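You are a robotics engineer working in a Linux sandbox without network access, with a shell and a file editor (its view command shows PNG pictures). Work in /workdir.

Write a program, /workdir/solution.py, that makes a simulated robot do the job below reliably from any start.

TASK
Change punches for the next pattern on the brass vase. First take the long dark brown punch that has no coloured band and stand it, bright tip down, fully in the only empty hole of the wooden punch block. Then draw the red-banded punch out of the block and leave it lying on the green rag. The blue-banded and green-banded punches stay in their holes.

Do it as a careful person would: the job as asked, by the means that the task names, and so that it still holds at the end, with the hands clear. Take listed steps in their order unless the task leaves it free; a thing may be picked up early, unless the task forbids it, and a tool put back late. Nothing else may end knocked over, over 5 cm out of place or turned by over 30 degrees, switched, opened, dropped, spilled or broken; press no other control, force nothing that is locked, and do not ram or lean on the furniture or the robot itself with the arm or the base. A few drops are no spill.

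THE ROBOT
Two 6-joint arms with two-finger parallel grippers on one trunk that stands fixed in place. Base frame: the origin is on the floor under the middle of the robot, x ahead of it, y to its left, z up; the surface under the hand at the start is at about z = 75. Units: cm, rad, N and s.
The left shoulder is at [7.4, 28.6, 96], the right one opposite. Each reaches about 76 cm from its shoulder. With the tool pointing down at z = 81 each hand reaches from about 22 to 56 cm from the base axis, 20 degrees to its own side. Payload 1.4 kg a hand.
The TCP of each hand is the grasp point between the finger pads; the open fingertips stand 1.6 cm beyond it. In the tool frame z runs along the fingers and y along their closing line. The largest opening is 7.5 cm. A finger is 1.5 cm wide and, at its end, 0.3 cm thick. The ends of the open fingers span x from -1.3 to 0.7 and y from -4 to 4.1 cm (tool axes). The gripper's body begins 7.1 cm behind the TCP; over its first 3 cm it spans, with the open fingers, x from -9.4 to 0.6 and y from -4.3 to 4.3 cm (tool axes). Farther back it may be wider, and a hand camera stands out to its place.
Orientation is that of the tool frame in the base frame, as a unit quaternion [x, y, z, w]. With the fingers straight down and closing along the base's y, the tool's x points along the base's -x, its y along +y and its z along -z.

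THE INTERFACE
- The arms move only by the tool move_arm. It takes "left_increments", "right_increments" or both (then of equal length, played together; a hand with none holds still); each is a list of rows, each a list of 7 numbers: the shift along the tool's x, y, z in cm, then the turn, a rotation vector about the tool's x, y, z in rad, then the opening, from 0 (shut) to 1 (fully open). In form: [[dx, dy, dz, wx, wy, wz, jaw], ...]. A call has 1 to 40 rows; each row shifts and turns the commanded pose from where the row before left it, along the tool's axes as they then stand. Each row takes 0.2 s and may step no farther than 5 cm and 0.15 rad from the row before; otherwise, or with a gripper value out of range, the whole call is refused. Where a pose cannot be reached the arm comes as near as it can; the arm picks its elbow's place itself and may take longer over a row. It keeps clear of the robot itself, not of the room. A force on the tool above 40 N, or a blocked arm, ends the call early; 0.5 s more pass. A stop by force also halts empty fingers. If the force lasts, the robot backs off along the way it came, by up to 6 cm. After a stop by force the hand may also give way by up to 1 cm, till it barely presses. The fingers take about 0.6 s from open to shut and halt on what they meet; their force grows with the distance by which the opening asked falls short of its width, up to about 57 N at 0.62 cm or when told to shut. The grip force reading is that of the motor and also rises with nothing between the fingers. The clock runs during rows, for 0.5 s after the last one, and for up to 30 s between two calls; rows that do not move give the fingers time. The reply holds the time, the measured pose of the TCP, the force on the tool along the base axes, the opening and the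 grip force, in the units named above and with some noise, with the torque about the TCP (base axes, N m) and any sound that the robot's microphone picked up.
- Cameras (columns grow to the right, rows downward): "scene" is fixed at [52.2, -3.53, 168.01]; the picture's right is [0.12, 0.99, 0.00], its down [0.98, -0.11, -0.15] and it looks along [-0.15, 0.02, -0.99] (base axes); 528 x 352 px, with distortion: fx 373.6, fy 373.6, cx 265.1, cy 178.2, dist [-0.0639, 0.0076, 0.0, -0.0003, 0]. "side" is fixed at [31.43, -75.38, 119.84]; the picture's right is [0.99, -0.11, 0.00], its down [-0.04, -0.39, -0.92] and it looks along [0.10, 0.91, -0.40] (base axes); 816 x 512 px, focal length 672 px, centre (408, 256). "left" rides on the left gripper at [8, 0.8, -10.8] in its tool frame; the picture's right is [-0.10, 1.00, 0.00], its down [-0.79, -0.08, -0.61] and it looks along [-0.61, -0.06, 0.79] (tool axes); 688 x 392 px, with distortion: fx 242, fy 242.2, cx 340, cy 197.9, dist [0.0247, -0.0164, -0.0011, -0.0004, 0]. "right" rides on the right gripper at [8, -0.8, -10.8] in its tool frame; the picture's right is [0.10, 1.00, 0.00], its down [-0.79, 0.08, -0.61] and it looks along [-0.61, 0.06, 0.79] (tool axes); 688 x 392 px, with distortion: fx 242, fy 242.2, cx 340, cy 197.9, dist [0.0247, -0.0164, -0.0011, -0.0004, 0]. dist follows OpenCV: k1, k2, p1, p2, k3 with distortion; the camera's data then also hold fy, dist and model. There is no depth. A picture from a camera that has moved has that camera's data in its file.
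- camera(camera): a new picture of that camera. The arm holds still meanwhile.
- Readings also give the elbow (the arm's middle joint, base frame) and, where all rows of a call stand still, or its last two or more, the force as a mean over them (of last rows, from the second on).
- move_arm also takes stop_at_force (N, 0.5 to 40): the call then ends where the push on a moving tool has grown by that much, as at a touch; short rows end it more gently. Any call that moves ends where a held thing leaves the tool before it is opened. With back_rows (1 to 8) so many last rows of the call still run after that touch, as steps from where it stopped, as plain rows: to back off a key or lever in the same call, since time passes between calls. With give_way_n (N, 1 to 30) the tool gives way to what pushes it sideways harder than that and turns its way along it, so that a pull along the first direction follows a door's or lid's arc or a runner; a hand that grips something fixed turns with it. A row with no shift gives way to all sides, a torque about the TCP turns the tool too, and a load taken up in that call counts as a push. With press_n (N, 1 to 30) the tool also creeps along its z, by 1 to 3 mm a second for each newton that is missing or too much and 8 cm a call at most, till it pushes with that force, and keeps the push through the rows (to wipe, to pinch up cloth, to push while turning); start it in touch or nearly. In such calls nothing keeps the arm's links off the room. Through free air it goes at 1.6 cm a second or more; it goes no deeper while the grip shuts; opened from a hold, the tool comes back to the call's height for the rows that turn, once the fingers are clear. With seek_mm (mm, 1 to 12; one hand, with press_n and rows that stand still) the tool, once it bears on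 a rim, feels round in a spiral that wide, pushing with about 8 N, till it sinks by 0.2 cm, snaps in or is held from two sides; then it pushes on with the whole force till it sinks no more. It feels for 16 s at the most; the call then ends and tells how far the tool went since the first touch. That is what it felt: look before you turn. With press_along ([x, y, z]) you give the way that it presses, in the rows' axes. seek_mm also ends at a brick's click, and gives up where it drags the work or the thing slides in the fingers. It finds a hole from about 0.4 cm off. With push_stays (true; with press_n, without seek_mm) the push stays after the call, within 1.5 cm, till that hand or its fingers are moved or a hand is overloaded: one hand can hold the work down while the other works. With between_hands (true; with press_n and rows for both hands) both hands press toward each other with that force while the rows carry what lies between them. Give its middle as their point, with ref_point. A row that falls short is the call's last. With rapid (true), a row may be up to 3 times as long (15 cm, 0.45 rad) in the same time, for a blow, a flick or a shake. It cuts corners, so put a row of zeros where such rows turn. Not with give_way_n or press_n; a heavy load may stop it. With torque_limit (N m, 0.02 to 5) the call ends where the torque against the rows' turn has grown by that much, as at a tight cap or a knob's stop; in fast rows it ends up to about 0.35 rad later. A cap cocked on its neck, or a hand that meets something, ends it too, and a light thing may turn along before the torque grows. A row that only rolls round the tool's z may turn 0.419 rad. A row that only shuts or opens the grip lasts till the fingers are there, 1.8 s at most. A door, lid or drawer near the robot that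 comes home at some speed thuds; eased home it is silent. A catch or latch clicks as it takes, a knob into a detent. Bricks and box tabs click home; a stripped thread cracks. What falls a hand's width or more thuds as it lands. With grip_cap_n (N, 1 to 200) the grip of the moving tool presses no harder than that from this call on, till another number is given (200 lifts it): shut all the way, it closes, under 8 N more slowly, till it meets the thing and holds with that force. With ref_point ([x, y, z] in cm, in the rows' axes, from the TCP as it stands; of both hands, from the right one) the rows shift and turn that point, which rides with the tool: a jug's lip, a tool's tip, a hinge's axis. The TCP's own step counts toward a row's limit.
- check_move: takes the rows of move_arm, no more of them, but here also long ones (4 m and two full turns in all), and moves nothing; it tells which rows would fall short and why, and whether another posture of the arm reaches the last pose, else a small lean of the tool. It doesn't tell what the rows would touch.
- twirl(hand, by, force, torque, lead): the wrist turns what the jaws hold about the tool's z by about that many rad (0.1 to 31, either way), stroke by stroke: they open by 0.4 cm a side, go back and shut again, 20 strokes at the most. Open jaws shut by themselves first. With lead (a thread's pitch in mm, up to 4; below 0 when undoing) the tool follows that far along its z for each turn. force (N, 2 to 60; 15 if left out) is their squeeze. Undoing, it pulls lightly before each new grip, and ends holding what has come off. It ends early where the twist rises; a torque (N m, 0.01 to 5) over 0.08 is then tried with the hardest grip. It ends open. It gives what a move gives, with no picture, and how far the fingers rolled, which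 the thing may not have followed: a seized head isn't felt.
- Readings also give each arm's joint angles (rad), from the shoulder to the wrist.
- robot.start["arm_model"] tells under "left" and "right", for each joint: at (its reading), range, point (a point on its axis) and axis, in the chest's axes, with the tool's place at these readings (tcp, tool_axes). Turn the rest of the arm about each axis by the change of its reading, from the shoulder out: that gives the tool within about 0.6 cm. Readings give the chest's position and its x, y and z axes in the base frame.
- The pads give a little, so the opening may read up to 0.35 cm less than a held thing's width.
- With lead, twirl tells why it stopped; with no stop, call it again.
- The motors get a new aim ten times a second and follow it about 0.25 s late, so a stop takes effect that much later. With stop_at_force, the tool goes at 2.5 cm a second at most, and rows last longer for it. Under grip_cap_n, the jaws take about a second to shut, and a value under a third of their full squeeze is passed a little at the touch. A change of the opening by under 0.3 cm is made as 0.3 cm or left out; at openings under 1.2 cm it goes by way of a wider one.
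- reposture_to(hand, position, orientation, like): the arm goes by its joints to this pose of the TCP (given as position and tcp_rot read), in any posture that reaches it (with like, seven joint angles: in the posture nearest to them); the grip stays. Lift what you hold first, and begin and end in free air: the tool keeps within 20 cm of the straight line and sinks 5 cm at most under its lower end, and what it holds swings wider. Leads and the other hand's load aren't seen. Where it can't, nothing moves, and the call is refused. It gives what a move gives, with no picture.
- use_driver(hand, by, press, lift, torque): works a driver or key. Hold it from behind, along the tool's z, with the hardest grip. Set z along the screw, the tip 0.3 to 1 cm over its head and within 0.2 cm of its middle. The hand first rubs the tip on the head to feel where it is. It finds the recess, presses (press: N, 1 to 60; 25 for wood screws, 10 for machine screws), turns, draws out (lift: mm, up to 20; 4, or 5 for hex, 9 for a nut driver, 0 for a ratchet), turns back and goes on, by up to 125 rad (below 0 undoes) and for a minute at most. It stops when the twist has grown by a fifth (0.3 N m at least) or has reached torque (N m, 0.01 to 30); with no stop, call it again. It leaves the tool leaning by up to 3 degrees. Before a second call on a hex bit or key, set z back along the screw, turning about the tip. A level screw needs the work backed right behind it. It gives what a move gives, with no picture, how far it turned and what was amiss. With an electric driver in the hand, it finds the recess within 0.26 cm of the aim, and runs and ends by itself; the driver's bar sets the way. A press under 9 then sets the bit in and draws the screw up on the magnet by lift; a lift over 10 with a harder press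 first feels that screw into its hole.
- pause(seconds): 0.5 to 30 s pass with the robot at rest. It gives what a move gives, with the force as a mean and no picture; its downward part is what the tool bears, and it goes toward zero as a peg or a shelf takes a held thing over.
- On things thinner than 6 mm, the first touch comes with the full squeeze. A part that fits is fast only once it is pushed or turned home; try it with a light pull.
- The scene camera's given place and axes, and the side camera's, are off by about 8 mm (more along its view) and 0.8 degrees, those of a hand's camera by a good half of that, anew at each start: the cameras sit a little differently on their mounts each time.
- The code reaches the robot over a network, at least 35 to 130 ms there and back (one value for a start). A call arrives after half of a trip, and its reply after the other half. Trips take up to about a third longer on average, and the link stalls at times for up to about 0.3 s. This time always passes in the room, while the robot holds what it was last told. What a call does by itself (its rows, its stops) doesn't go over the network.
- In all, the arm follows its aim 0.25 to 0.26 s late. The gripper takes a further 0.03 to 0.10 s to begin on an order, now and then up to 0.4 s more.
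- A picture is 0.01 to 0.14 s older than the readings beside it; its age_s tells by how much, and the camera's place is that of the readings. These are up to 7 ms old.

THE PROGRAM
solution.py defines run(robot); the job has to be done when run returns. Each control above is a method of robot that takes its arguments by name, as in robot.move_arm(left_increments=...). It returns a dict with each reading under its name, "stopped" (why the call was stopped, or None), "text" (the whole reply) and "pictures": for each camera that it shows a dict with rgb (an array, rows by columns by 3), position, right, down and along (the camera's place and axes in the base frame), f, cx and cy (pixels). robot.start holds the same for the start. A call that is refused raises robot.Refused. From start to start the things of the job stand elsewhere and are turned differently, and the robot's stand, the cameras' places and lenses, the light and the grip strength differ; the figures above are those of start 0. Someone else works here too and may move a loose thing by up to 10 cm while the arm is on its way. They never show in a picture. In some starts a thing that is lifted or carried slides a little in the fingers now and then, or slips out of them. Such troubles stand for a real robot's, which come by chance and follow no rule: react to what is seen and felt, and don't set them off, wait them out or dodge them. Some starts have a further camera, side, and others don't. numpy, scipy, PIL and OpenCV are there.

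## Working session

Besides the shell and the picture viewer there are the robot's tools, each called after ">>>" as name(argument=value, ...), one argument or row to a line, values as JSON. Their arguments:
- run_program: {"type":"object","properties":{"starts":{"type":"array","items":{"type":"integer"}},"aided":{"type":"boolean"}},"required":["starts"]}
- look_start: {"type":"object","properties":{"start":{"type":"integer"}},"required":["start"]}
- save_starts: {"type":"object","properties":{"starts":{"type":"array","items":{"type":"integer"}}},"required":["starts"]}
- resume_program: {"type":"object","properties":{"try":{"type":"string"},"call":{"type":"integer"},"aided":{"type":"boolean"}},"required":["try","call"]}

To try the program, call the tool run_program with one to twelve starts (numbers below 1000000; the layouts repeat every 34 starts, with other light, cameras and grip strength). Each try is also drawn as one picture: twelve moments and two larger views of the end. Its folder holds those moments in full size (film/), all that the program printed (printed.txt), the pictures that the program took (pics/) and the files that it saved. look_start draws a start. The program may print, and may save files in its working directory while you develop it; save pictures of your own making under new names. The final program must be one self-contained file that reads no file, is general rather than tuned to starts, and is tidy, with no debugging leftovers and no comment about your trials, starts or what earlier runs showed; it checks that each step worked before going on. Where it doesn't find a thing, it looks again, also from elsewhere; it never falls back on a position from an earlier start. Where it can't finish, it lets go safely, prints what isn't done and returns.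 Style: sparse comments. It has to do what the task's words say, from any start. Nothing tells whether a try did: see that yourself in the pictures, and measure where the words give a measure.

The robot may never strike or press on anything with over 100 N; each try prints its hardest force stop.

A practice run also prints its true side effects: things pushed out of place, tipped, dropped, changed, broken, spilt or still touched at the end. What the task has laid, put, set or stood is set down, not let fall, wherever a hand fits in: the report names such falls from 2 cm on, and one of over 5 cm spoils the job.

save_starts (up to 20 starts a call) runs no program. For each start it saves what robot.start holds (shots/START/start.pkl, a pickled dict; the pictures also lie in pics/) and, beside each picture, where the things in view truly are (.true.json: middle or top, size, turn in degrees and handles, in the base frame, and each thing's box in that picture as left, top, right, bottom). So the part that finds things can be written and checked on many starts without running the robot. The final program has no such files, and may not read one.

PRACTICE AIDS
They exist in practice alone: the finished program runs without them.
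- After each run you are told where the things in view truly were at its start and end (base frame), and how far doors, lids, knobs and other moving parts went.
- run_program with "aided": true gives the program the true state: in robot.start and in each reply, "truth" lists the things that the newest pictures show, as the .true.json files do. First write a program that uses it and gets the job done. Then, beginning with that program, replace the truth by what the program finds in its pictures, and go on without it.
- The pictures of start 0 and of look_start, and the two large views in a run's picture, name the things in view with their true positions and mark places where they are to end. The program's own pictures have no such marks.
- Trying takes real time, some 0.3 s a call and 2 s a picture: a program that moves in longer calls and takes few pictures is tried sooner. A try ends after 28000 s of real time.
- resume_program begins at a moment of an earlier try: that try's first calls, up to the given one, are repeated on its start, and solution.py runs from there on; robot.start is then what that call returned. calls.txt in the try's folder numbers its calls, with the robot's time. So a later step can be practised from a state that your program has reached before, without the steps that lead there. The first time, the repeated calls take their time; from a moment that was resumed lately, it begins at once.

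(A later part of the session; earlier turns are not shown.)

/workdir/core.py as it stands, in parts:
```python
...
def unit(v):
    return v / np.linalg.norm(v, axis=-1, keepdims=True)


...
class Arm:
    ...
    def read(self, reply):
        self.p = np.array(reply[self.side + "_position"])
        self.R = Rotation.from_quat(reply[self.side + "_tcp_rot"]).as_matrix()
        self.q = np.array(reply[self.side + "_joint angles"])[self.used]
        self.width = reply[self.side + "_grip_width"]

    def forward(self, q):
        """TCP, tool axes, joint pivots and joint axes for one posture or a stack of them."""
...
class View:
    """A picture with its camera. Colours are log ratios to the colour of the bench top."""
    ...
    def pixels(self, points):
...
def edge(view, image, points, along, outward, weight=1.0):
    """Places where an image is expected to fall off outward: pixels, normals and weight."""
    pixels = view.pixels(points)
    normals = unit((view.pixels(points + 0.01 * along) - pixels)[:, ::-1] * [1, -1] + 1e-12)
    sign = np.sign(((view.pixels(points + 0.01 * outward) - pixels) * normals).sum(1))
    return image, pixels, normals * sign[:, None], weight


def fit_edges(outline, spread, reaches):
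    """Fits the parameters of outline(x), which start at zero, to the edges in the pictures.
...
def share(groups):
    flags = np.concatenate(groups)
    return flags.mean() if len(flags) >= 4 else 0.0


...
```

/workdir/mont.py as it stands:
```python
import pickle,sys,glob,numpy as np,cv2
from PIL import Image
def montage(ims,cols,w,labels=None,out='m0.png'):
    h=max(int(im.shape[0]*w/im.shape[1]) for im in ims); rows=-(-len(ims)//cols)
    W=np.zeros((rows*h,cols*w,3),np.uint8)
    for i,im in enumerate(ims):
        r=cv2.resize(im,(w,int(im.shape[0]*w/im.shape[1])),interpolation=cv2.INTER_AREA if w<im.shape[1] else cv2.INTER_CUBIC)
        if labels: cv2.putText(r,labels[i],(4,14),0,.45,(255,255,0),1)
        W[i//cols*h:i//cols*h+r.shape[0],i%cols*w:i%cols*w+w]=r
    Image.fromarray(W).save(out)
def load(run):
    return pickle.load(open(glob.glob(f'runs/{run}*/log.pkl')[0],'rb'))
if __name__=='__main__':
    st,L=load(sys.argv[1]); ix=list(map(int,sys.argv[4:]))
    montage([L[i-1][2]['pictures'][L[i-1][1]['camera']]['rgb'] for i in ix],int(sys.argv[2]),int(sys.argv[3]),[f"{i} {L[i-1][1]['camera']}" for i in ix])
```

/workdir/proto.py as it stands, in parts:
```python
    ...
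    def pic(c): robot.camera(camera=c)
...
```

```bash
cd /workdir && ls runs runs/006_start14 && python3 mont.py 006 3 600 3 5 17 23 30 32 41 46 53 57 70 86 && cat runs/006_start14/printed.txt | cut -c1-200 | head -110
```

```text
runs:
002_start0
003_start14
004_start14
004_start3
005_start14
005_start3
006_start14

runs/006_start14:
calls.txt
film
film.png
log.pkl
pics
printed.txt
solution.py
   #1 l swing n=13 t=3.2 [26.07, 41.99, 100.01] F[4.6, 1.5, 3.3] w=7.5
   #2 r swing n=4 t=4.7 [26.07, -44.98, 99.89] F[3.1, -3.5, 1.7] w=7.5
   #3 camera scene ('dark', [48.1, -18.0, 75.6], 114.0, 0) ('red-', [49.6, 18.3, 81.9], 45.0, 95) ('wood', [50.0, 12.0, 77.7], -90.0, 0)
   #4 r swing n=15 t=8.3 [49.42, -21.19, 84.91] F[-6.9, -0.4, 0.5] w=7.5
   #5 camera right ('dark', [48.1, -18.0, 75.6], 114.0, 0) ('red-', [49.6, 18.3, 81.9], 45.0, 95) ('wood', [50.0, 12.0, 77.7], -90.0, 0)
   #6 r set_opening n=1 t=9.4 [49.51, -21.18, 84.9] F[-5.8, -0.1, -0.5] w=3.8
   #7 r nudge<servo n=7 t=11.5 [49.31, -21.03, 79.24] F[-8.0, -0.3, 1.2] w=3.8
   #8 camera right ('dark', [48.1, -18.0, 75.6], 114.0, 0) ('red-', [49.6, 18.3, 81.9], 45.0, 95) ('wood', [50.0, 12.0, 77.7], -90.0, 0)
   #9 r nudge<sink n=1 t=12.4 [49.41, -21.03, 78.62] F[-6.7, 0.2, 0.8] w=3.8
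   #10 r nudge<sink n=2 t=13.3 [49.62, -21.0, 78.1] F[0.2, -0.7, 1.6] w=3.8
   #11 r nudge<sink n=2 t=14.3 [49.2, -20.93, 77.25] F[-1.3, -1.4, -0.3] w=3.8
   #12 r nudge<sink n=2 t=15.3 [49.67, -21.05, 76.85] F[-6.3, 1.2, 1.5] w=3.8
   #13 r nudge<sink n=3 t=16.5 [49.78, -20.91, 76.66] F[4.1, -1.6, 3.5] w=3.8
   #14 r nudge<sink n=2 t=17.4 [49.75, -20.92, 76.6] F[0.7, -1.8, 4.8] w=3.8
   #15 r nudge<sink n=2 t=18.4 [49.78, -20.95, 76.56] F[5.6, -0.5, 6.0] w=3.8
   #16 r relax<sink n=2 t=19.4 [49.76, -20.95, 76.67] F[-8.2, 0.0, 1.2] w=3.8
touch True [ 49.66 -20.68  75.61]
   #17 camera right ('dark', [48.1, -18.0, 75.6], 114.0, 0) ('red-', [49.6, 18.3, 81.9], 45.0, 95) ('wood', [50.0, 12.0, 77.7], -90.0, 0)
   #18 r set_opening n=1 t=20.4 [49.81, -20.97, 76.69] F[-1.5, -0.1, 1.1] w=1.22
   #19 camera right ('dark', [48.7, -17.7, 75.6], 111.0, 0) ('red-', [49.6, 18.3, 81.9], 45.0, 95) ('wood', [50.0, 12.0, 77.7], -90.0, 0)
   #20 camera side ('dark', [48.7, -17.7, 75.6], 111.0, 0) ('red-', [49.6, 18.3, 81.9], 45.0, 95) ('wood', [50.0, 12.0, 77.7], -90.0, 0)
tip in hand [ 9.04 -0.4   3.56]
   #21 r nudge<servo n=3 t=21.8 [49.04, -21.15, 78.42] F[2.6, -0.3, -4.4] w=1.22
   #22 r nudge<servo n=2 t=22.8 [49.45, -21.15, 79.72] F[-6.7, 0.1, -1.9] w=1.22
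   #23 camera right ('dark', [48.3, -17.8, 78.3], 112.0, 5) ('red-', [49.6, 18.3, 81.9], 45.0, 95) ('wood', [50.0, 12.0, 77.7], -90.0, 0)
   #24 r swing n=5 t=24.5 [49.93, -17.57, 87.21] F[5.2, 0.5, -2.7] w=1.22
   #25 r swing n=28 t=30.7 [47.05, -5.78, 92.05] F[3.6, 1.1, -3.6] w=1.22
   #26 r nudge<servo n=11 t=33.4 [49.1, 4.36, 92.34] F[-2.9, -2.0, 0.9] w=1.22
   #27 camera right ('dark', [49.8, 5.4, 87.9], 83.0, 98) ('red-', [49.6, 18.3, 81.9], 45.0, 95) ('wood', [50.0, 12.0, 77.7], -90.0, 0)
   #28 camera side ('dark', [49.8, 5.4, 87.9], 83.0, 98) ('red-', [49.6, 18.3, 81.9], 45.0, 95) ('wood', [50.0, 12.0, 77.7], -90.0, 0)
   #29 l swing<observe n=19 t=38.1 [41.34, 5.52, 92.65] F[-3.0, 10.8, 0.2] w=3.97
   #30 camera left ('dark', [50.0, 5.3, 87.9], 83.0, 98) ('red-', [49.6, 18.3, 81.9], 45.0, 95) ('wood', [50.0, 12.0, 77.7], -90.0, 0)
   #31 l swing<observe n=9 t=40.5 [44.05, 12.14, 92.09] F[6.3, -3.6, 0.8] w=4.01
   #32 camera left ('dark', [50.0, 5.2, 87.7], 85.0, 97) ('red-', [49.6, 18.3, 81.9], 45.0, 95) ('wood', [50.0, 12.0, 77.7], -90.0, 0)
true err [0. 0.]
   #33 r nudge<servo n=2 t=41.6 [49.25, 4.34, 91.47] F[0.4, -1.0, 1.8] w=1.22
   #34 r nudge<servo n=1 t=42.4 [48.97, 4.3, 91.1] F[-3.6, -2.0, 0.8] w=1.22
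   #35 r nudge<servo n=1 t=43.2 [48.97, 4.38, 91.17] F[-1.9, -2.7, 2.6] w=1.22
   #36 r nudge<servo n=1 t=44.0 [48.94, 4.42, 91.17] F[-2.3, -1.3, 1.1] w=1.22
   #37 camera left ('dark', [49.7, 5.5, 86.7], 83.0, 97) ('red-', [49.6, 18.3, 81.9], 45.0, 95) ('wood', [50.0, 12.0, 77.7], -90.0, 0)
   #38 r nudge<sink n=2 t=45.0 [49.1, 4.49, 91.08] F[-1.6, -2.0, 2.0] w=1.22
   #39 r nudge<sink n=2 t=46.0 [49.2, 4.6, 91.06] F[-1.8, -2.4, 2.4] w=1.22
   #40 r relax<sink n=1 t=46.8 [49.22, 4.56, 91.13] F[1.2, 0.3, -1.4] w=1.22
seat True [50.22  5.47 81.5 ]
   #41 camera left ('dark', [50.0, 5.7, 86.7], 77.0, 98) ('red-', [49.6, 18.3, 81.9], 45.0, 95) ('wood', [50.0, 12.0, 77.7], -90.0, 0)
   #42 camera side ('dark', [50.0, 5.7, 86.7], 77.0, 98) ('red-', [49.6, 18.3, 81.9], 45.0, 95) ('wood', [50.0, 12.0, 77.7], -90.0, 0)
   #43 r set_opening n=1 t=47.9 [49.21, 4.58, 91.12] F[0.2, 0.0, -1.0] w=3.0
   #44 camera left ('dark', [49.3, -0.4, 75.7], -1.0, 177) ('red-', [49.6, 18.3, 81.9], 45.0, 95) ('wood', [50.0, 12.0, 77.7], -90.0, 0)
   #45 r nudge<servo n=7 t=50.0 [46.96, -0.62, 92.44] F[4.2, 3.4, -2.1] w=3.0
   #46 camera left ('dark', [49.2, -0.6, 75.6], -3.0, 180) ('red-', [49.6, 18.3, 81.9], 45.0, 95) ('wood', [50.0, 12.0, 77.7], -90.0, 0)
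   #47 camera right ('dark', [49.2, -0.6, 75.6], -3.0, 180) ('red-', [49.6, 18.3, 81.9], 45.0, 95) ('wood', [50.0, 12.0, 77.7], -90.0, 0)
   #48 l swing<observe n=9 t=52.6 [41.03, 3.72, 92.66] F[2.0, -2.8, 1.1] w=4.01
   #49 camera left ('dark', [49.2, -0.6, 75.6], -3.0, 180) ('red-', [49.6, 18.3, 81.9], 45.0, 95) ('wood', [50.0, 12.0, 77.7], -90.0, 0)
   #50 l swing n=19 t=57.1 [26.15, 42.03, 100.07] F[-0.2, -0.7, -1.4] w=4.01
   #51 r nudge<servo n=8 t=59.3 [46.81, -0.69, 99.15] F[-2.5, -0.7, -3.2] w=3.0
   #52 r swing n=9 t=61.7 [41.23, 15.93, 90.6] F[-0.2, -1.7, 2.3] w=3.0
   #53 camera right ('dark', [49.2, -0.6, 75.6], -3.0, 180) ('red-', [49.6, 18.3, 81.9], 45.0, 95) ('wood', [50.0, 12.0, 77.7], -90.0, 0)
   #54 r nudge<servo n=7 t=63.7 [44.99, 17.23, 86.37] F[-2.8, -4.4, 1.9] w=3.0
   #55 camera right ('dark', [49.2, -0.6, 75.6], -3.0, 180) ('red-', [49.6, 18.3, 81.9], 45.0, 95) ('wood', [50.0, 12.0, 77.7], -90.0, 0)
   #56 r nudge<servo n=5 t=65.4 [48.97, 18.13, 85.58] F[-5.0, -6.8, 2.5] w=3.0
   #57 camera right ('dark', [49.2, -0.6, 75.6], -3.0, 180) ('red-', [49.6, 18.3, 81.9], 45.0, 95) ('wood', [50.0, 12.0, 77.7], -90.0, 0)
   #58 r set_opening n=1 t=66.4 [48.94, 18.37, 85.73] F[-1.6, -2.4, 1.1] w=1.1
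   #59 r relax n=1 t=67.2 [48.84, 18.49, 85.78] F[1.3, 2.3, 0.7] w=1.1
   #60 camera right ('dark', [49.2, -0.6, 75.6], -3.0, 180) ('red-', [49.6, 18.3, 81.9], 20.0, 91) ('wood', [50.0, 11.9, 77.7], -90.0, 0)
   #61 camera side ('dark', [49.2, -0.6, 75.6], -3.0, 180) ('red-', [49.6, 18.3, 81.9], 20.0, 91) ('wood', [50.0, 11.9, 77.7], -90.0, 0)
   #62 r nudge n=2 t=68.3 [48.72, 18.51, 85.95] F[-0.1, -1.1, -4.0] w=1.1
   #63 r nudge n=3 t=69.6 [48.83, 18.24, 88.42] F[3.9, 6.1, -1.9] w=1.1
   #64 r nudge n=2 t=70.6 [48.76, 18.34, 90.15] F[-3.3, -7.0, -1.7] w=1.1
   #65 r nudge n=3 t=71.7 [48.87, 18.46, 92.14] F[-1.6, -3.0, -3.5] w=1.1
   #66 camera right ('dark', [49.2, -0.6, 75.6], -3.0, 180) ('red-', [49.7, 18.1, 88.2], 12.0, 90) ('wood', [49.9, 11.7, 77.7], -89.0, 0)
   #67 r nudge n=4 t=73.2 [45.23, 17.38, 98.22] F[3.5, 5.5, -1.6] w=1.08
roll 20
   #68 r swing n=15 t=76.8 [53.07, -6.7, 92.81] F[7.3, 4.2, 0.3] w=1.08
   #69 r swing n=24 t=82.2 [66.07, -14.55, 85.86] F[-9.8, -1.9, -1.0] w=1.08
   #70 camera right ('dark', [49.2, -0.6, 75.6], -3.0, 180) ('red-', [66.5, -12.7, 85.0], 77.0, 108) ('wood', [49.9, 11.7, 77.7], -89.0, 0)
   #71 camera scene ('dark', [49.2, -0.6, 75.6], -3.0, 180) ('red-', [66.5, -12.7, 85.0], 77.0, 108) ('wood', [49.9, 11.7, 77.7], -89.0, 0)
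   #72 camera side ('dark', [49.2, -0.6, 75.6], -3.0, 180) ('red-', [66.5, -12.7, 85.0], 77.0, 108) ('wood', [49.9, 11.7, 77.7], -89.0, 0)
   #73 r nudge<servo n=5 t=84.0 [66.08, -14.77, 81.04] F[-2.8, 0.2, 1.3] w=1.08
   #74 r nudge<servo n=1 t=84.8 [66.25, -14.75, 81.21] F[6.5, 2.1, -0.5] w=1.08
   #75 camera right ('dark', [49.2, -0.6, 75.6], -3.0, 180) ('red-', [66.8, -12.9, 80.3], 76.0, 108) ('wood', [49.9, 11.7, 77.7], -89.0, 0)
   #76 r nudge<sink n=2 t=85.8 [66.18, -14.78, 80.52] F[-10.5, -1.6, -0.3] w=1.08
   #77 r nudge<sink n=2 t=86.8 [66.12, -14.78, 79.73] F[-6.3, 0.3, 1.4] w=1.08
   #78 r nudge<sink n=2 t=87.8 [66.1, -14.78, 79.0] F[-7.9, -0.9, 0.9] w=1.08
   #79 r nudge<sink n=2 t=88.7 [66.42, -14.77, 78.33] F[1.0, 0.9, 0.5] w=1.08
   #80 r nudge<sink n=2 t=89.7 [66.32, -14.8, 78.07] F[0.0, 0.7, 1.3] w=1.08
   #81 r nudge<sink n=1 t=90.5 [66.23, -14.8, 77.51] F[-8.8, -1.7, 0.0] w=1.08
   #82 r nudge<sink n=3 t=91.7 [66.5, -14.79, 77.33] F[-6.9, -0.2, 2.5] w=1.08
   #83 r nudge<sink n=2 t=92.8 [66.68, -14.78, 77.27] F[-7.9, -1.5, 3.8] w=1.08
   #84 r nudge<sink n=2 t=93.9 [66.51, -14.47, 77.3] F[2.5, 0.0, 1.8] w=1.08
   #85 r relax<sink n=1 t=94.7 [66.6, -14.39, 77.42] F[6.9, 0.9, -1.4] w=1.08
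laid True [ 66.92 -10.51  76.72]
   #86 camera right ('dark', [49.2, -0.6, 75.6], -3.0, 180) ('red-', [67.2, -12.9, 76.5], 76.0, 108) ('wood', [49.9, 11.7, 77.7], -89.0, 0)
   #87 camera side ('dark', [49.2, -0.6, 75.6], -3.0, 180) ('red-', [67.2, -12.9, 76.5], 76.0, 108) ('wood', [49.9, 11.7, 77.7], -89.0, 0)
   #88 r set_opening n=1 t=95.8 [66.84, -14.38, 77.61] F[2.8, -0.5, -1.2] w=2.39
   #89 camera right ('dark', [49.2, -0.6, 75.6], -3.0, 180) ('red-', [67.4, -13.1, 75.7], 76.0, 89) ('wood', [49.9, 11.7, 77.7], -89.0, 0)
   #90 r nudge<servo n=6 t=97.7 [63.77, -15.79, 81.37] F[9.5, 0.8, -2.5] w=2.39
   #91 camera right ('dark', [49.2, -0.6, 75.6], -3.0, 180) ('red-', [67.3, -13.1, 75.7], 75.0, 89) ('wood', [49.9, 11.7, 77.7], -89.0, 0)
   #92 r swing n=19 t=102.1 [26.34, -44.92, 99.93] F[5.4, -0.9, 2.3] w=2.39
   #93 camera scene ('dark', [49.2, -0.6, 75.6], -3.0, 180) ('red-', [67.3, -13.1, 75.7], 75.0, 89)
   #94 camera side ('dark', [49.2, -0.6, 75.6], -3.0, 180) ('red-', [67.3, -13.1, 75.7], 75.0, 89)
```

View /workdir/m0.png

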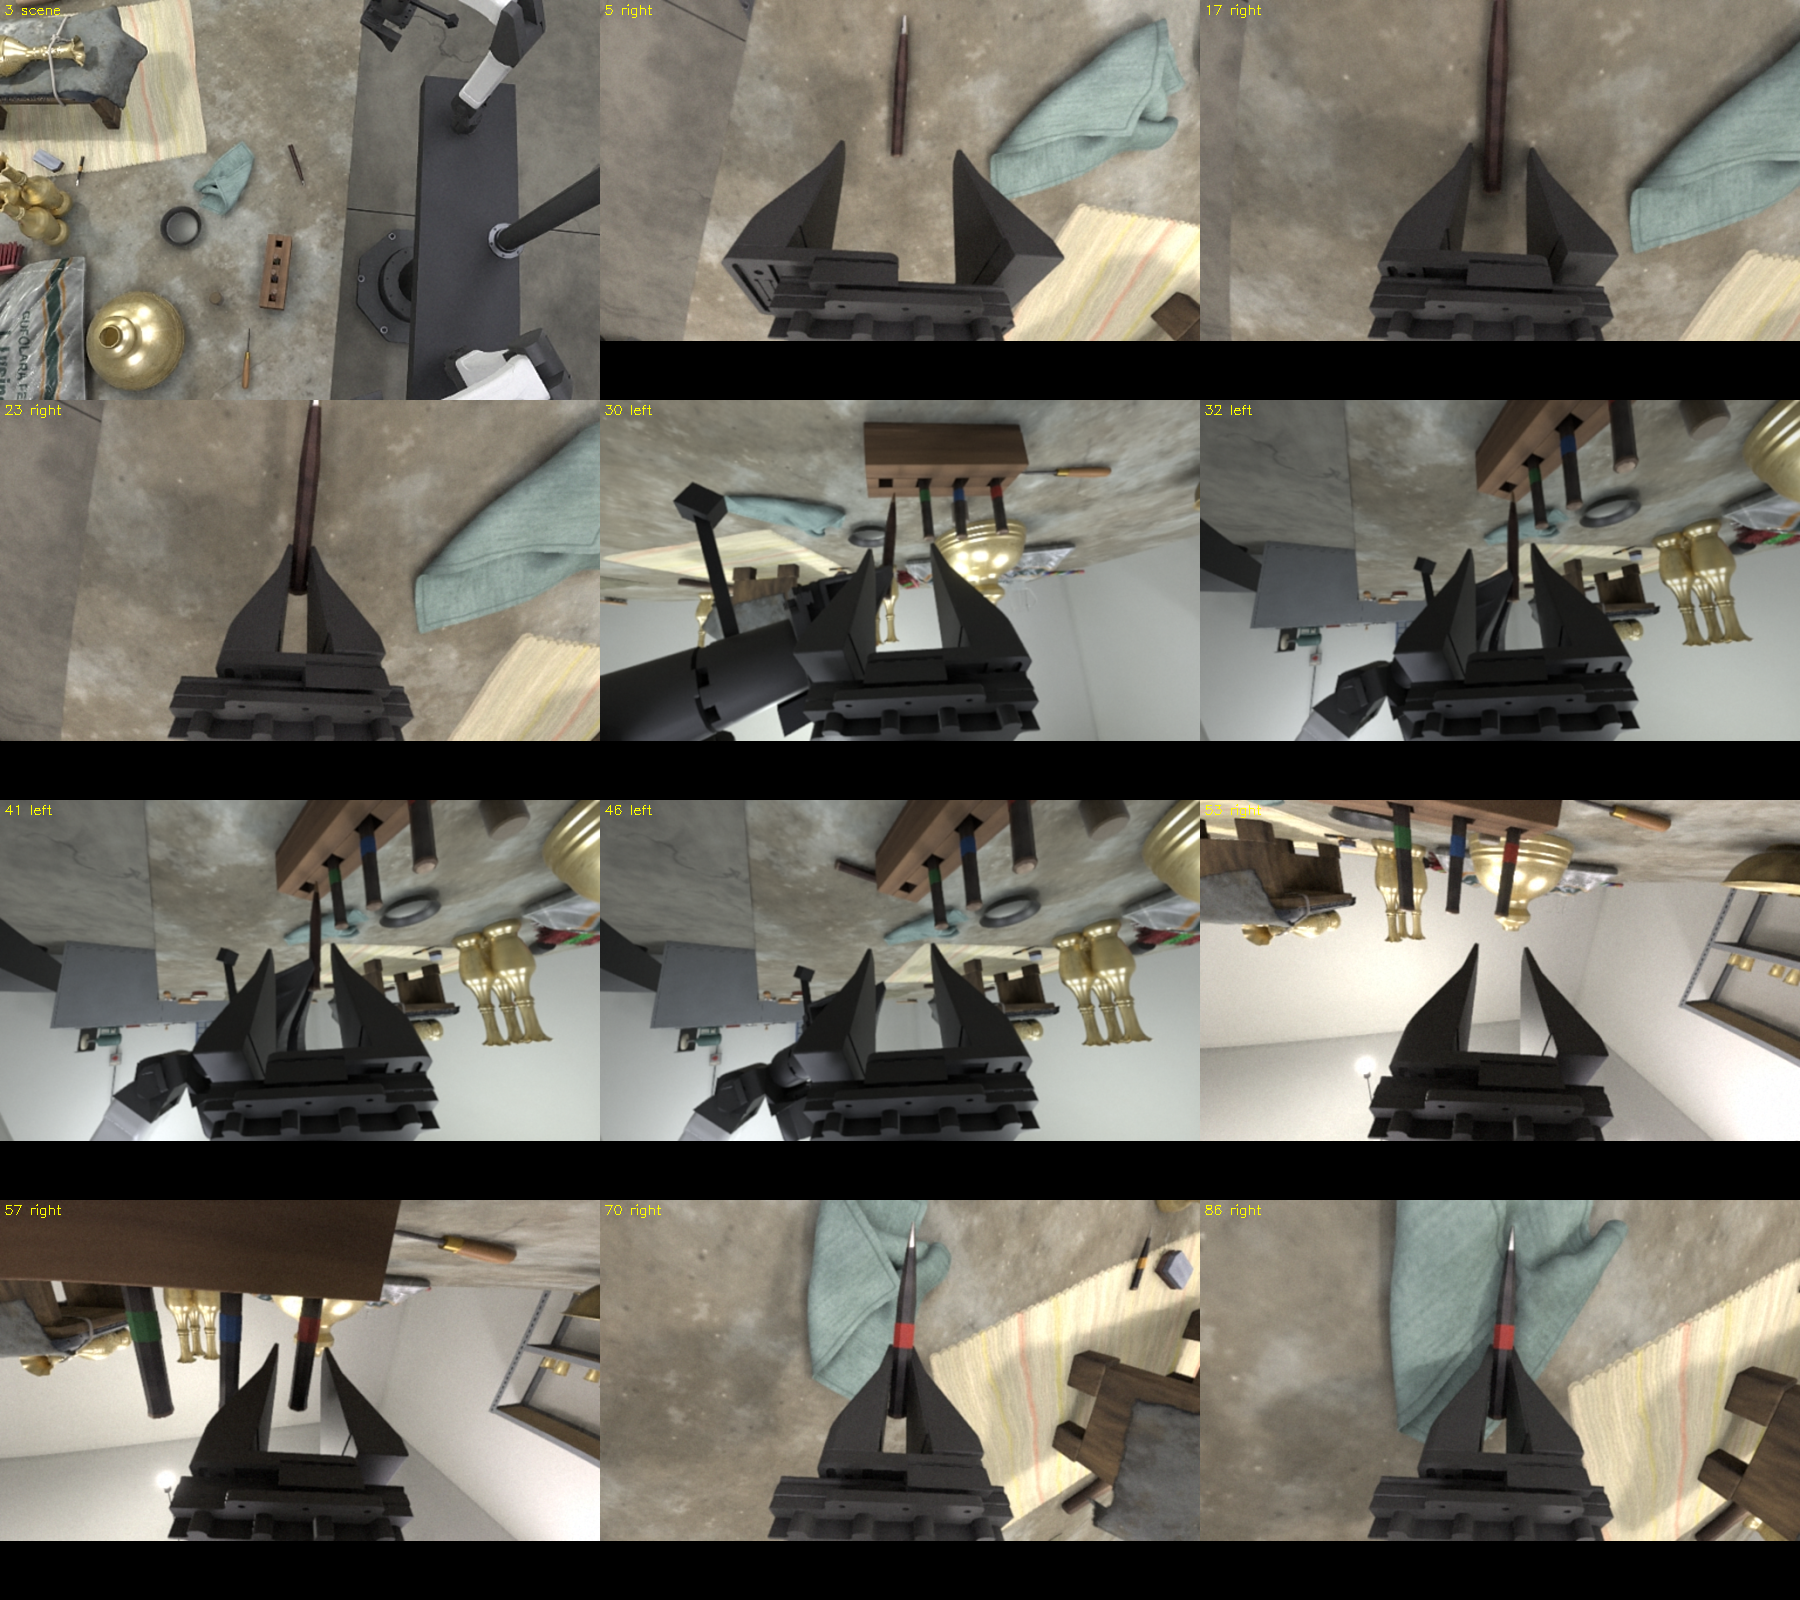

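```bash
cd /workdir && cat > tf.py <<'EOF'
from core import *
import pickle,mont
np.set_printoptions(precision=2,suppress=True,linewidth=200)
FRONT=np.array([[0.7,0.3,1.6],[0.7,1.0,-1],[0.7,1.8,-3],[0.7,3.4,-6]])
BACK=np.array([[-0.5,0,1.6],[-4.7,0,-3],[-9.3,0,-4.8]])
st,L=mont.load('006')
ims=[]
def show(pic,p,R,w):
    v=View(pic,np.zeros(3)); k=3
    im=cv2.resize(np.uint8(255*(pic['rgb']/255.)**.6),None,fx=k,fy=k,interpolation=cv2.INTER_CUBIC)
    for s in(-1,1):
        for E,c in((FRONT,(255,0,0)),(BACK,(0,255,0))):
            P=p+((E+[0,w/2,0])*[1,s,1])@R.T
            cv2.polylines(im,[np.int32((v.pixels(P)+.5)*k)],False,c,1)
    ims.append(im[140*k:392*k,130*k:560*k])
for s,c in((0,'right'),(1,'right'),(2,'left')):
    d=pickle.load(open(f'shots/{s}/start.pkl','rb'))
    show(d['pictures'][c],np.array(d[c+'_position']),Rotation.from_quat(d[c+'_tcp_rot']).as_matrix(),7.5)
r=L[53][2]; show(L[54][2]['pictures']['right'],np.array(r['right_position']),Rotation.from_quat(r['right_tcp_rot']).as_matrix(),3.0)
mont.montage(ims,2,800)
EOF
python3 tf.py
```

```text
(no output)
```

View /workdir/m0.png

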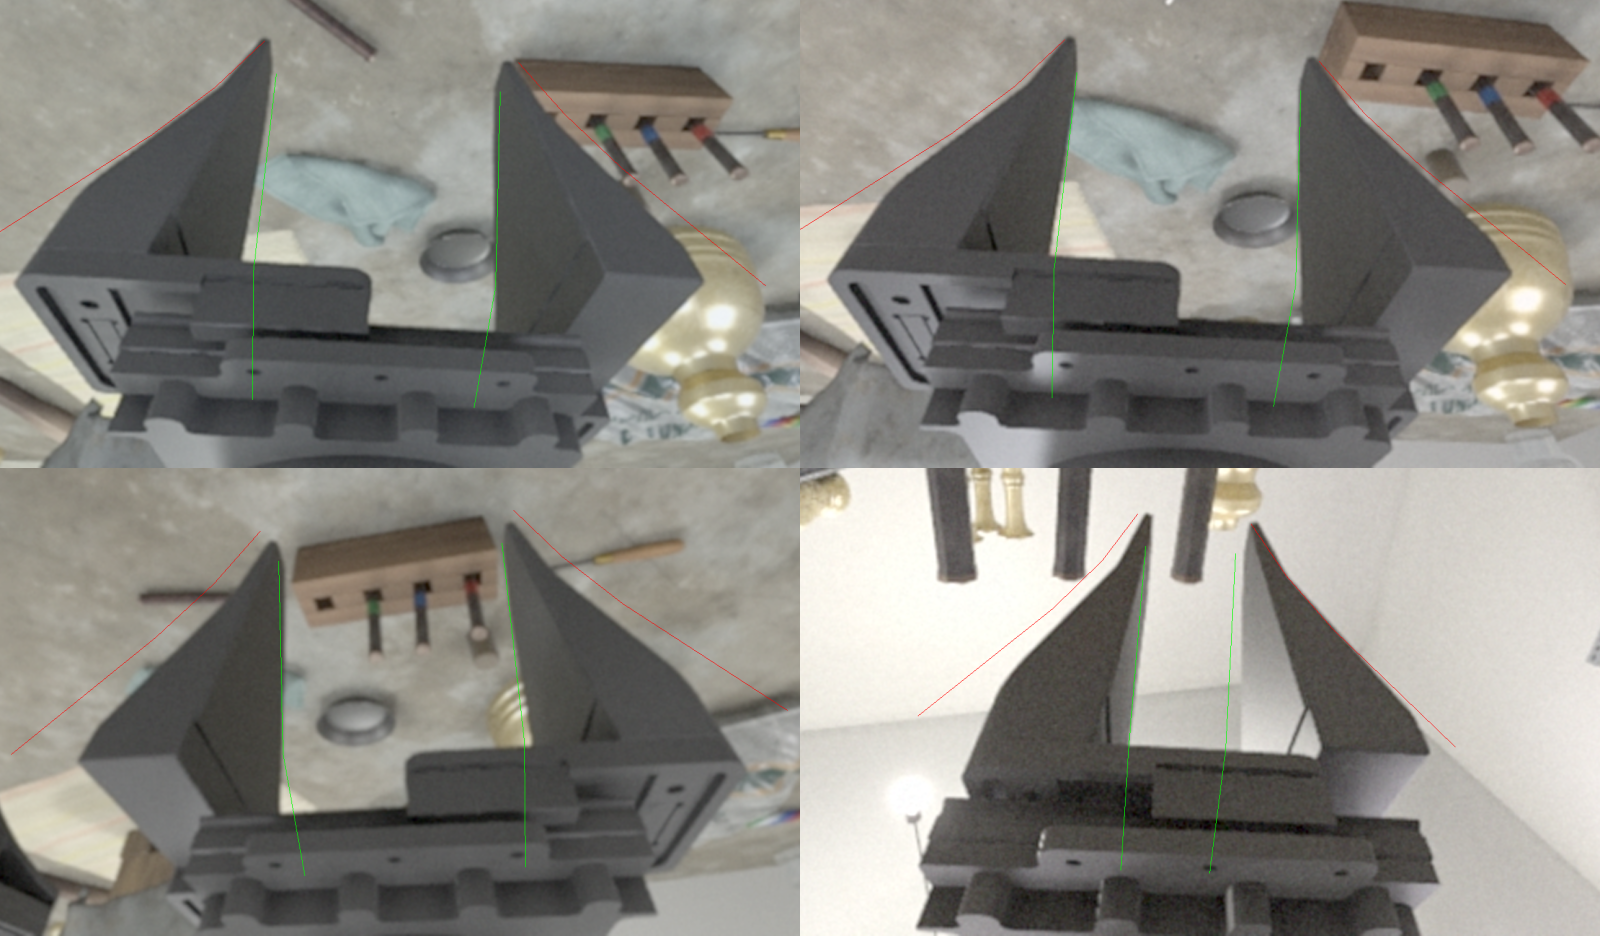

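```bash
cd /workdir && cat > tf.py <<'EOF'
from core import *
import pickle,mont
np.set_printoptions(precision=2,suppress=True,linewidth=200)
Z=np.array([1.3,0.3,-1,-2.5,-4,-5.5]); TH=np.array([.33,.55,1.0,1.6,2.3,2.65]); INN=np.zeros(3); TIP=np.array([1.6])
def parts(v,p,R,w,x,TH,INN,TIP):
    out=[]; z=np.linspace(1.2,-5.4,23); zi=np.linspace(1.2,-2.5,10)
    for s in(-1,1):
        f=lambda z:np.c_[0.7+0*z,s*(w/2+np.interp(-z,-Z,TH)),z]
        g=lambda z:np.c_[np.interp(-z,[-1.6,3],[-.5,-4.7]),s*(w/2+np.interp(-z,[-1.6,.7,3],INN)),z]
        W=lambda P:p+(P-x)@R.T
        out.append(edge(v,-v.light,W(f(z)),unit(f(z+.1)-f(z-.1))@R.T,s*R[:,1]))
        out.append(edge(v,-v.light,W(g(zi)),unit(g(zi+.1)-g(zi-.1))@R.T,-s*R[:,1]))
        out.append(edge(v,-v.light,W(np.array([[.7,s*(w/2+k),TIP[0]] for k in(.1,.15,.2)])),R[:,1],R[:,0]))
    return out
D=[]
for s in range(20):
    d=pickle.load(open(f'shots/{s}/start.pkl','rb'))
    for c in('left','right'):
        D.append((View(d['pictures'][c],np.zeros(3)),np.array(d[c+'_position']),Rotation.from_quat(d[c+'_tcp_rot']).as_matrix(),d[c+'_grip_width']))
for it in range(4):
    X=[];Q=[]
    for v,p,R,w in D:
        x,g=fit_edges(lambda x:parts(v,p,R,w,x,TH,INN,TIP),[.5]*3,[20,12,6,3,2]); X.append(x);Q.append(share(g))
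    X=np.array(X); m=X.mean(0); print('mean',m,'sd',X.std(0),'q',np.min(Q),np.mean(Q))
    y,g=fit_edges(lambda y:[q for (v,p,R,w),x in zip(D,X-m) for q in parts(v,p,R,w,x,TH+y[:6],INN+y[6:9],TIP+y[9:])],[.3]*10,[6,4,3,2])
    TH=TH+y[:6];INN=INN+y[6:9];TIP=TIP+y[9:]; print(TH,INN,TIP,share(g))
print(np.c_[X,Q].T)
EOF
python3 tf.py
```

```text
mean [ 0.11 -0.03  0.65] sd [0.36 0.29 0.43] q 0.5694444444444444 0.659375
[0.24 0.42 0.63 1.2  1.85 2.42] [0.02 0.09 0.25] [1.37] 0.93125
mean [-0.   -0.02  0.01] sd [0.37 0.29 0.51] q 0.875 0.9572916666666668
[0.23 0.42 0.63 1.2  1.85 2.42] [0.02 0.1  0.25] [1.38] 0.9444444444444444
mean [-0.   -0.02  0.01] sd [0.37 0.29 0.51] q 0.875 0.9569444444444445
[0.23 0.42 0.63 1.2  1.85 2.42] [0.02 0.1  0.25] [1.38] 0.9444444444444444
mean [-0.   -0.02  0.01] sd [0.37 0.29 0.51] q 0.875 0.9569444444444445
[0.23 0.42 0.63 1.2  1.85 2.42] [0.02 0.1  0.25] [1.38] 0.9444444444444444
[[ 0.13  0.01  0.25 -0.02  0.41 -0.34  0.29 -0.43 -0.85  0.15 -0.05  0.11 -0.42 -0.31  0.48  0.33  0.84  0.04 -0.1   0.46  0.12 -0.22 -0.39  0.08  0.48 -0.91  0.16 -0.07 -0.08 -0.27  0.01 -0.12
   0.08 -0.59  0.73  0.09  0.08 -0.17  0.29 -0.44]
 [-0.28  0.2  -0.29  0.01 -0.09  0.09  0.34  0.29  0.22 -0.49 -0.47 -0.25 -0.05  0.09 -0.11  0.26 -0.1  -0.36  0.49  0.47 -0.33  0.32 -0.22  0.55 -0.68 -0.02  0.1   0.02 -0.16 -0.25 -0.3   0.17
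  -0.    0.21 -0.36 -0.19 -0.24  0.18  0.33  0.14]
 [-0.39 -0.26  0.75 -0.33 -0.13  0.45 -1.07  0.27  0.85  0.16 -0.21  0.16  0.31  0.18 -0.41 -0.48 -0.12 -0.04 -0.22 -0.39 -0.15 -0.55  1.43 -0.08  0.18  0.81 -0.4  -0.26 -0.07  0.15 -0.09 -0.48
  -0.55  1.01 -0.32 -0.5  -0.06  1.05 -0.03  0.07]
 [ 0.97  0.96  0.99  0.99  0.97  0.9   0.93  0.97  0.99  0.9   0.96  0.96  0.97  0.92  0.96  0.94  0.99  0.97  0.94  0.99  0.94  0.94  0.99  0.97  0.99  0.89  0.97  0.96  0.94  0.97  0.96  0.97
   0.88  0.99  0.96  0.94  0.99  0.94  0.97  0.94]]
```

```bash
cd /workdir && cat > tw.py <<'EOF'
from core import *
import mont
np.set_printoptions(precision=1,suppress=True,linewidth=200)
st,L=mont.load('006')
class Rb: start=st
A=Arm(Rb,'right'); ims=[]
for i,j in((20,18),(42,40),(61,59),(72,69)):
    pic=L[i-1][2]['pictures']['side']; A.read(L[j-1][2]); v=View(pic,np.zeros(3))
    p,R,piv,ax=A.forward(A.q); print(i,A.q,((piv-p)@R)[2:].ravel(),(ax@R)[3:].ravel())
    im=np.uint8(255*(pic['rgb']/255.)**.7).copy()
    for k in range(2,6):
        a,b=np.int32(v.pixels(np.array([piv[k],piv[k]+6*ax[k]])))
        cv2.circle(im,tuple(a.tolist()),4,(255,0,0),-1); cv2.line(im,tuple(a.tolist()),tuple(b.tolist()),(0,255,0),1); cv2.putText(im,str(k),tuple(a.tolist()),0,.6,(255,255,0),2)
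    ims.append(im[40:460,200:816])
mont.montage(ims,2,616)
EOF
python3 tw.py
```

```text
20 [0.  1.  1.2 1.  1.3 1.2] [  8.6 -20.3 -31.9  -2.7   0.7 -23.8  -6.    3.6 -16.6  -4.4   0.  -13.1] [ 0.9  0.4  0.2  0.4 -0.9  0.  -0.  -0.   1. ]
42 [ 0.5  0.6  2.  -0.7  1.  -0.2] [-17.6  15.  -41.8  -5.2   4.1 -22.7  -8.3  -0.7 -16.6  -4.4   0.  -13.1] [-0.2  0.8  0.6  1.   0.2  0.  -0.  -0.   1. ]
61 [ 1.   1.   1.4 -0.5  2.3  0.2] [-15.  -18.5 -41.1  -5.5  -4.6 -22.3  -8.2   0.9 -16.6  -4.4   0.  -13.1] [ 0.2  0.7 -0.6  1.  -0.2  0.  -0.  -0.   1. ]
72 [0.1 1.2 0.6 1.  1.4 1.8] [ -8.  -23.4 -32.9  -3.3  -0.3 -23.9  -3.4   3.8 -16.6  -4.4   0.  -13.1] [ 1.  -0.3  0.2 -0.3 -1.   0.  -0.  -0.   1. ]
```

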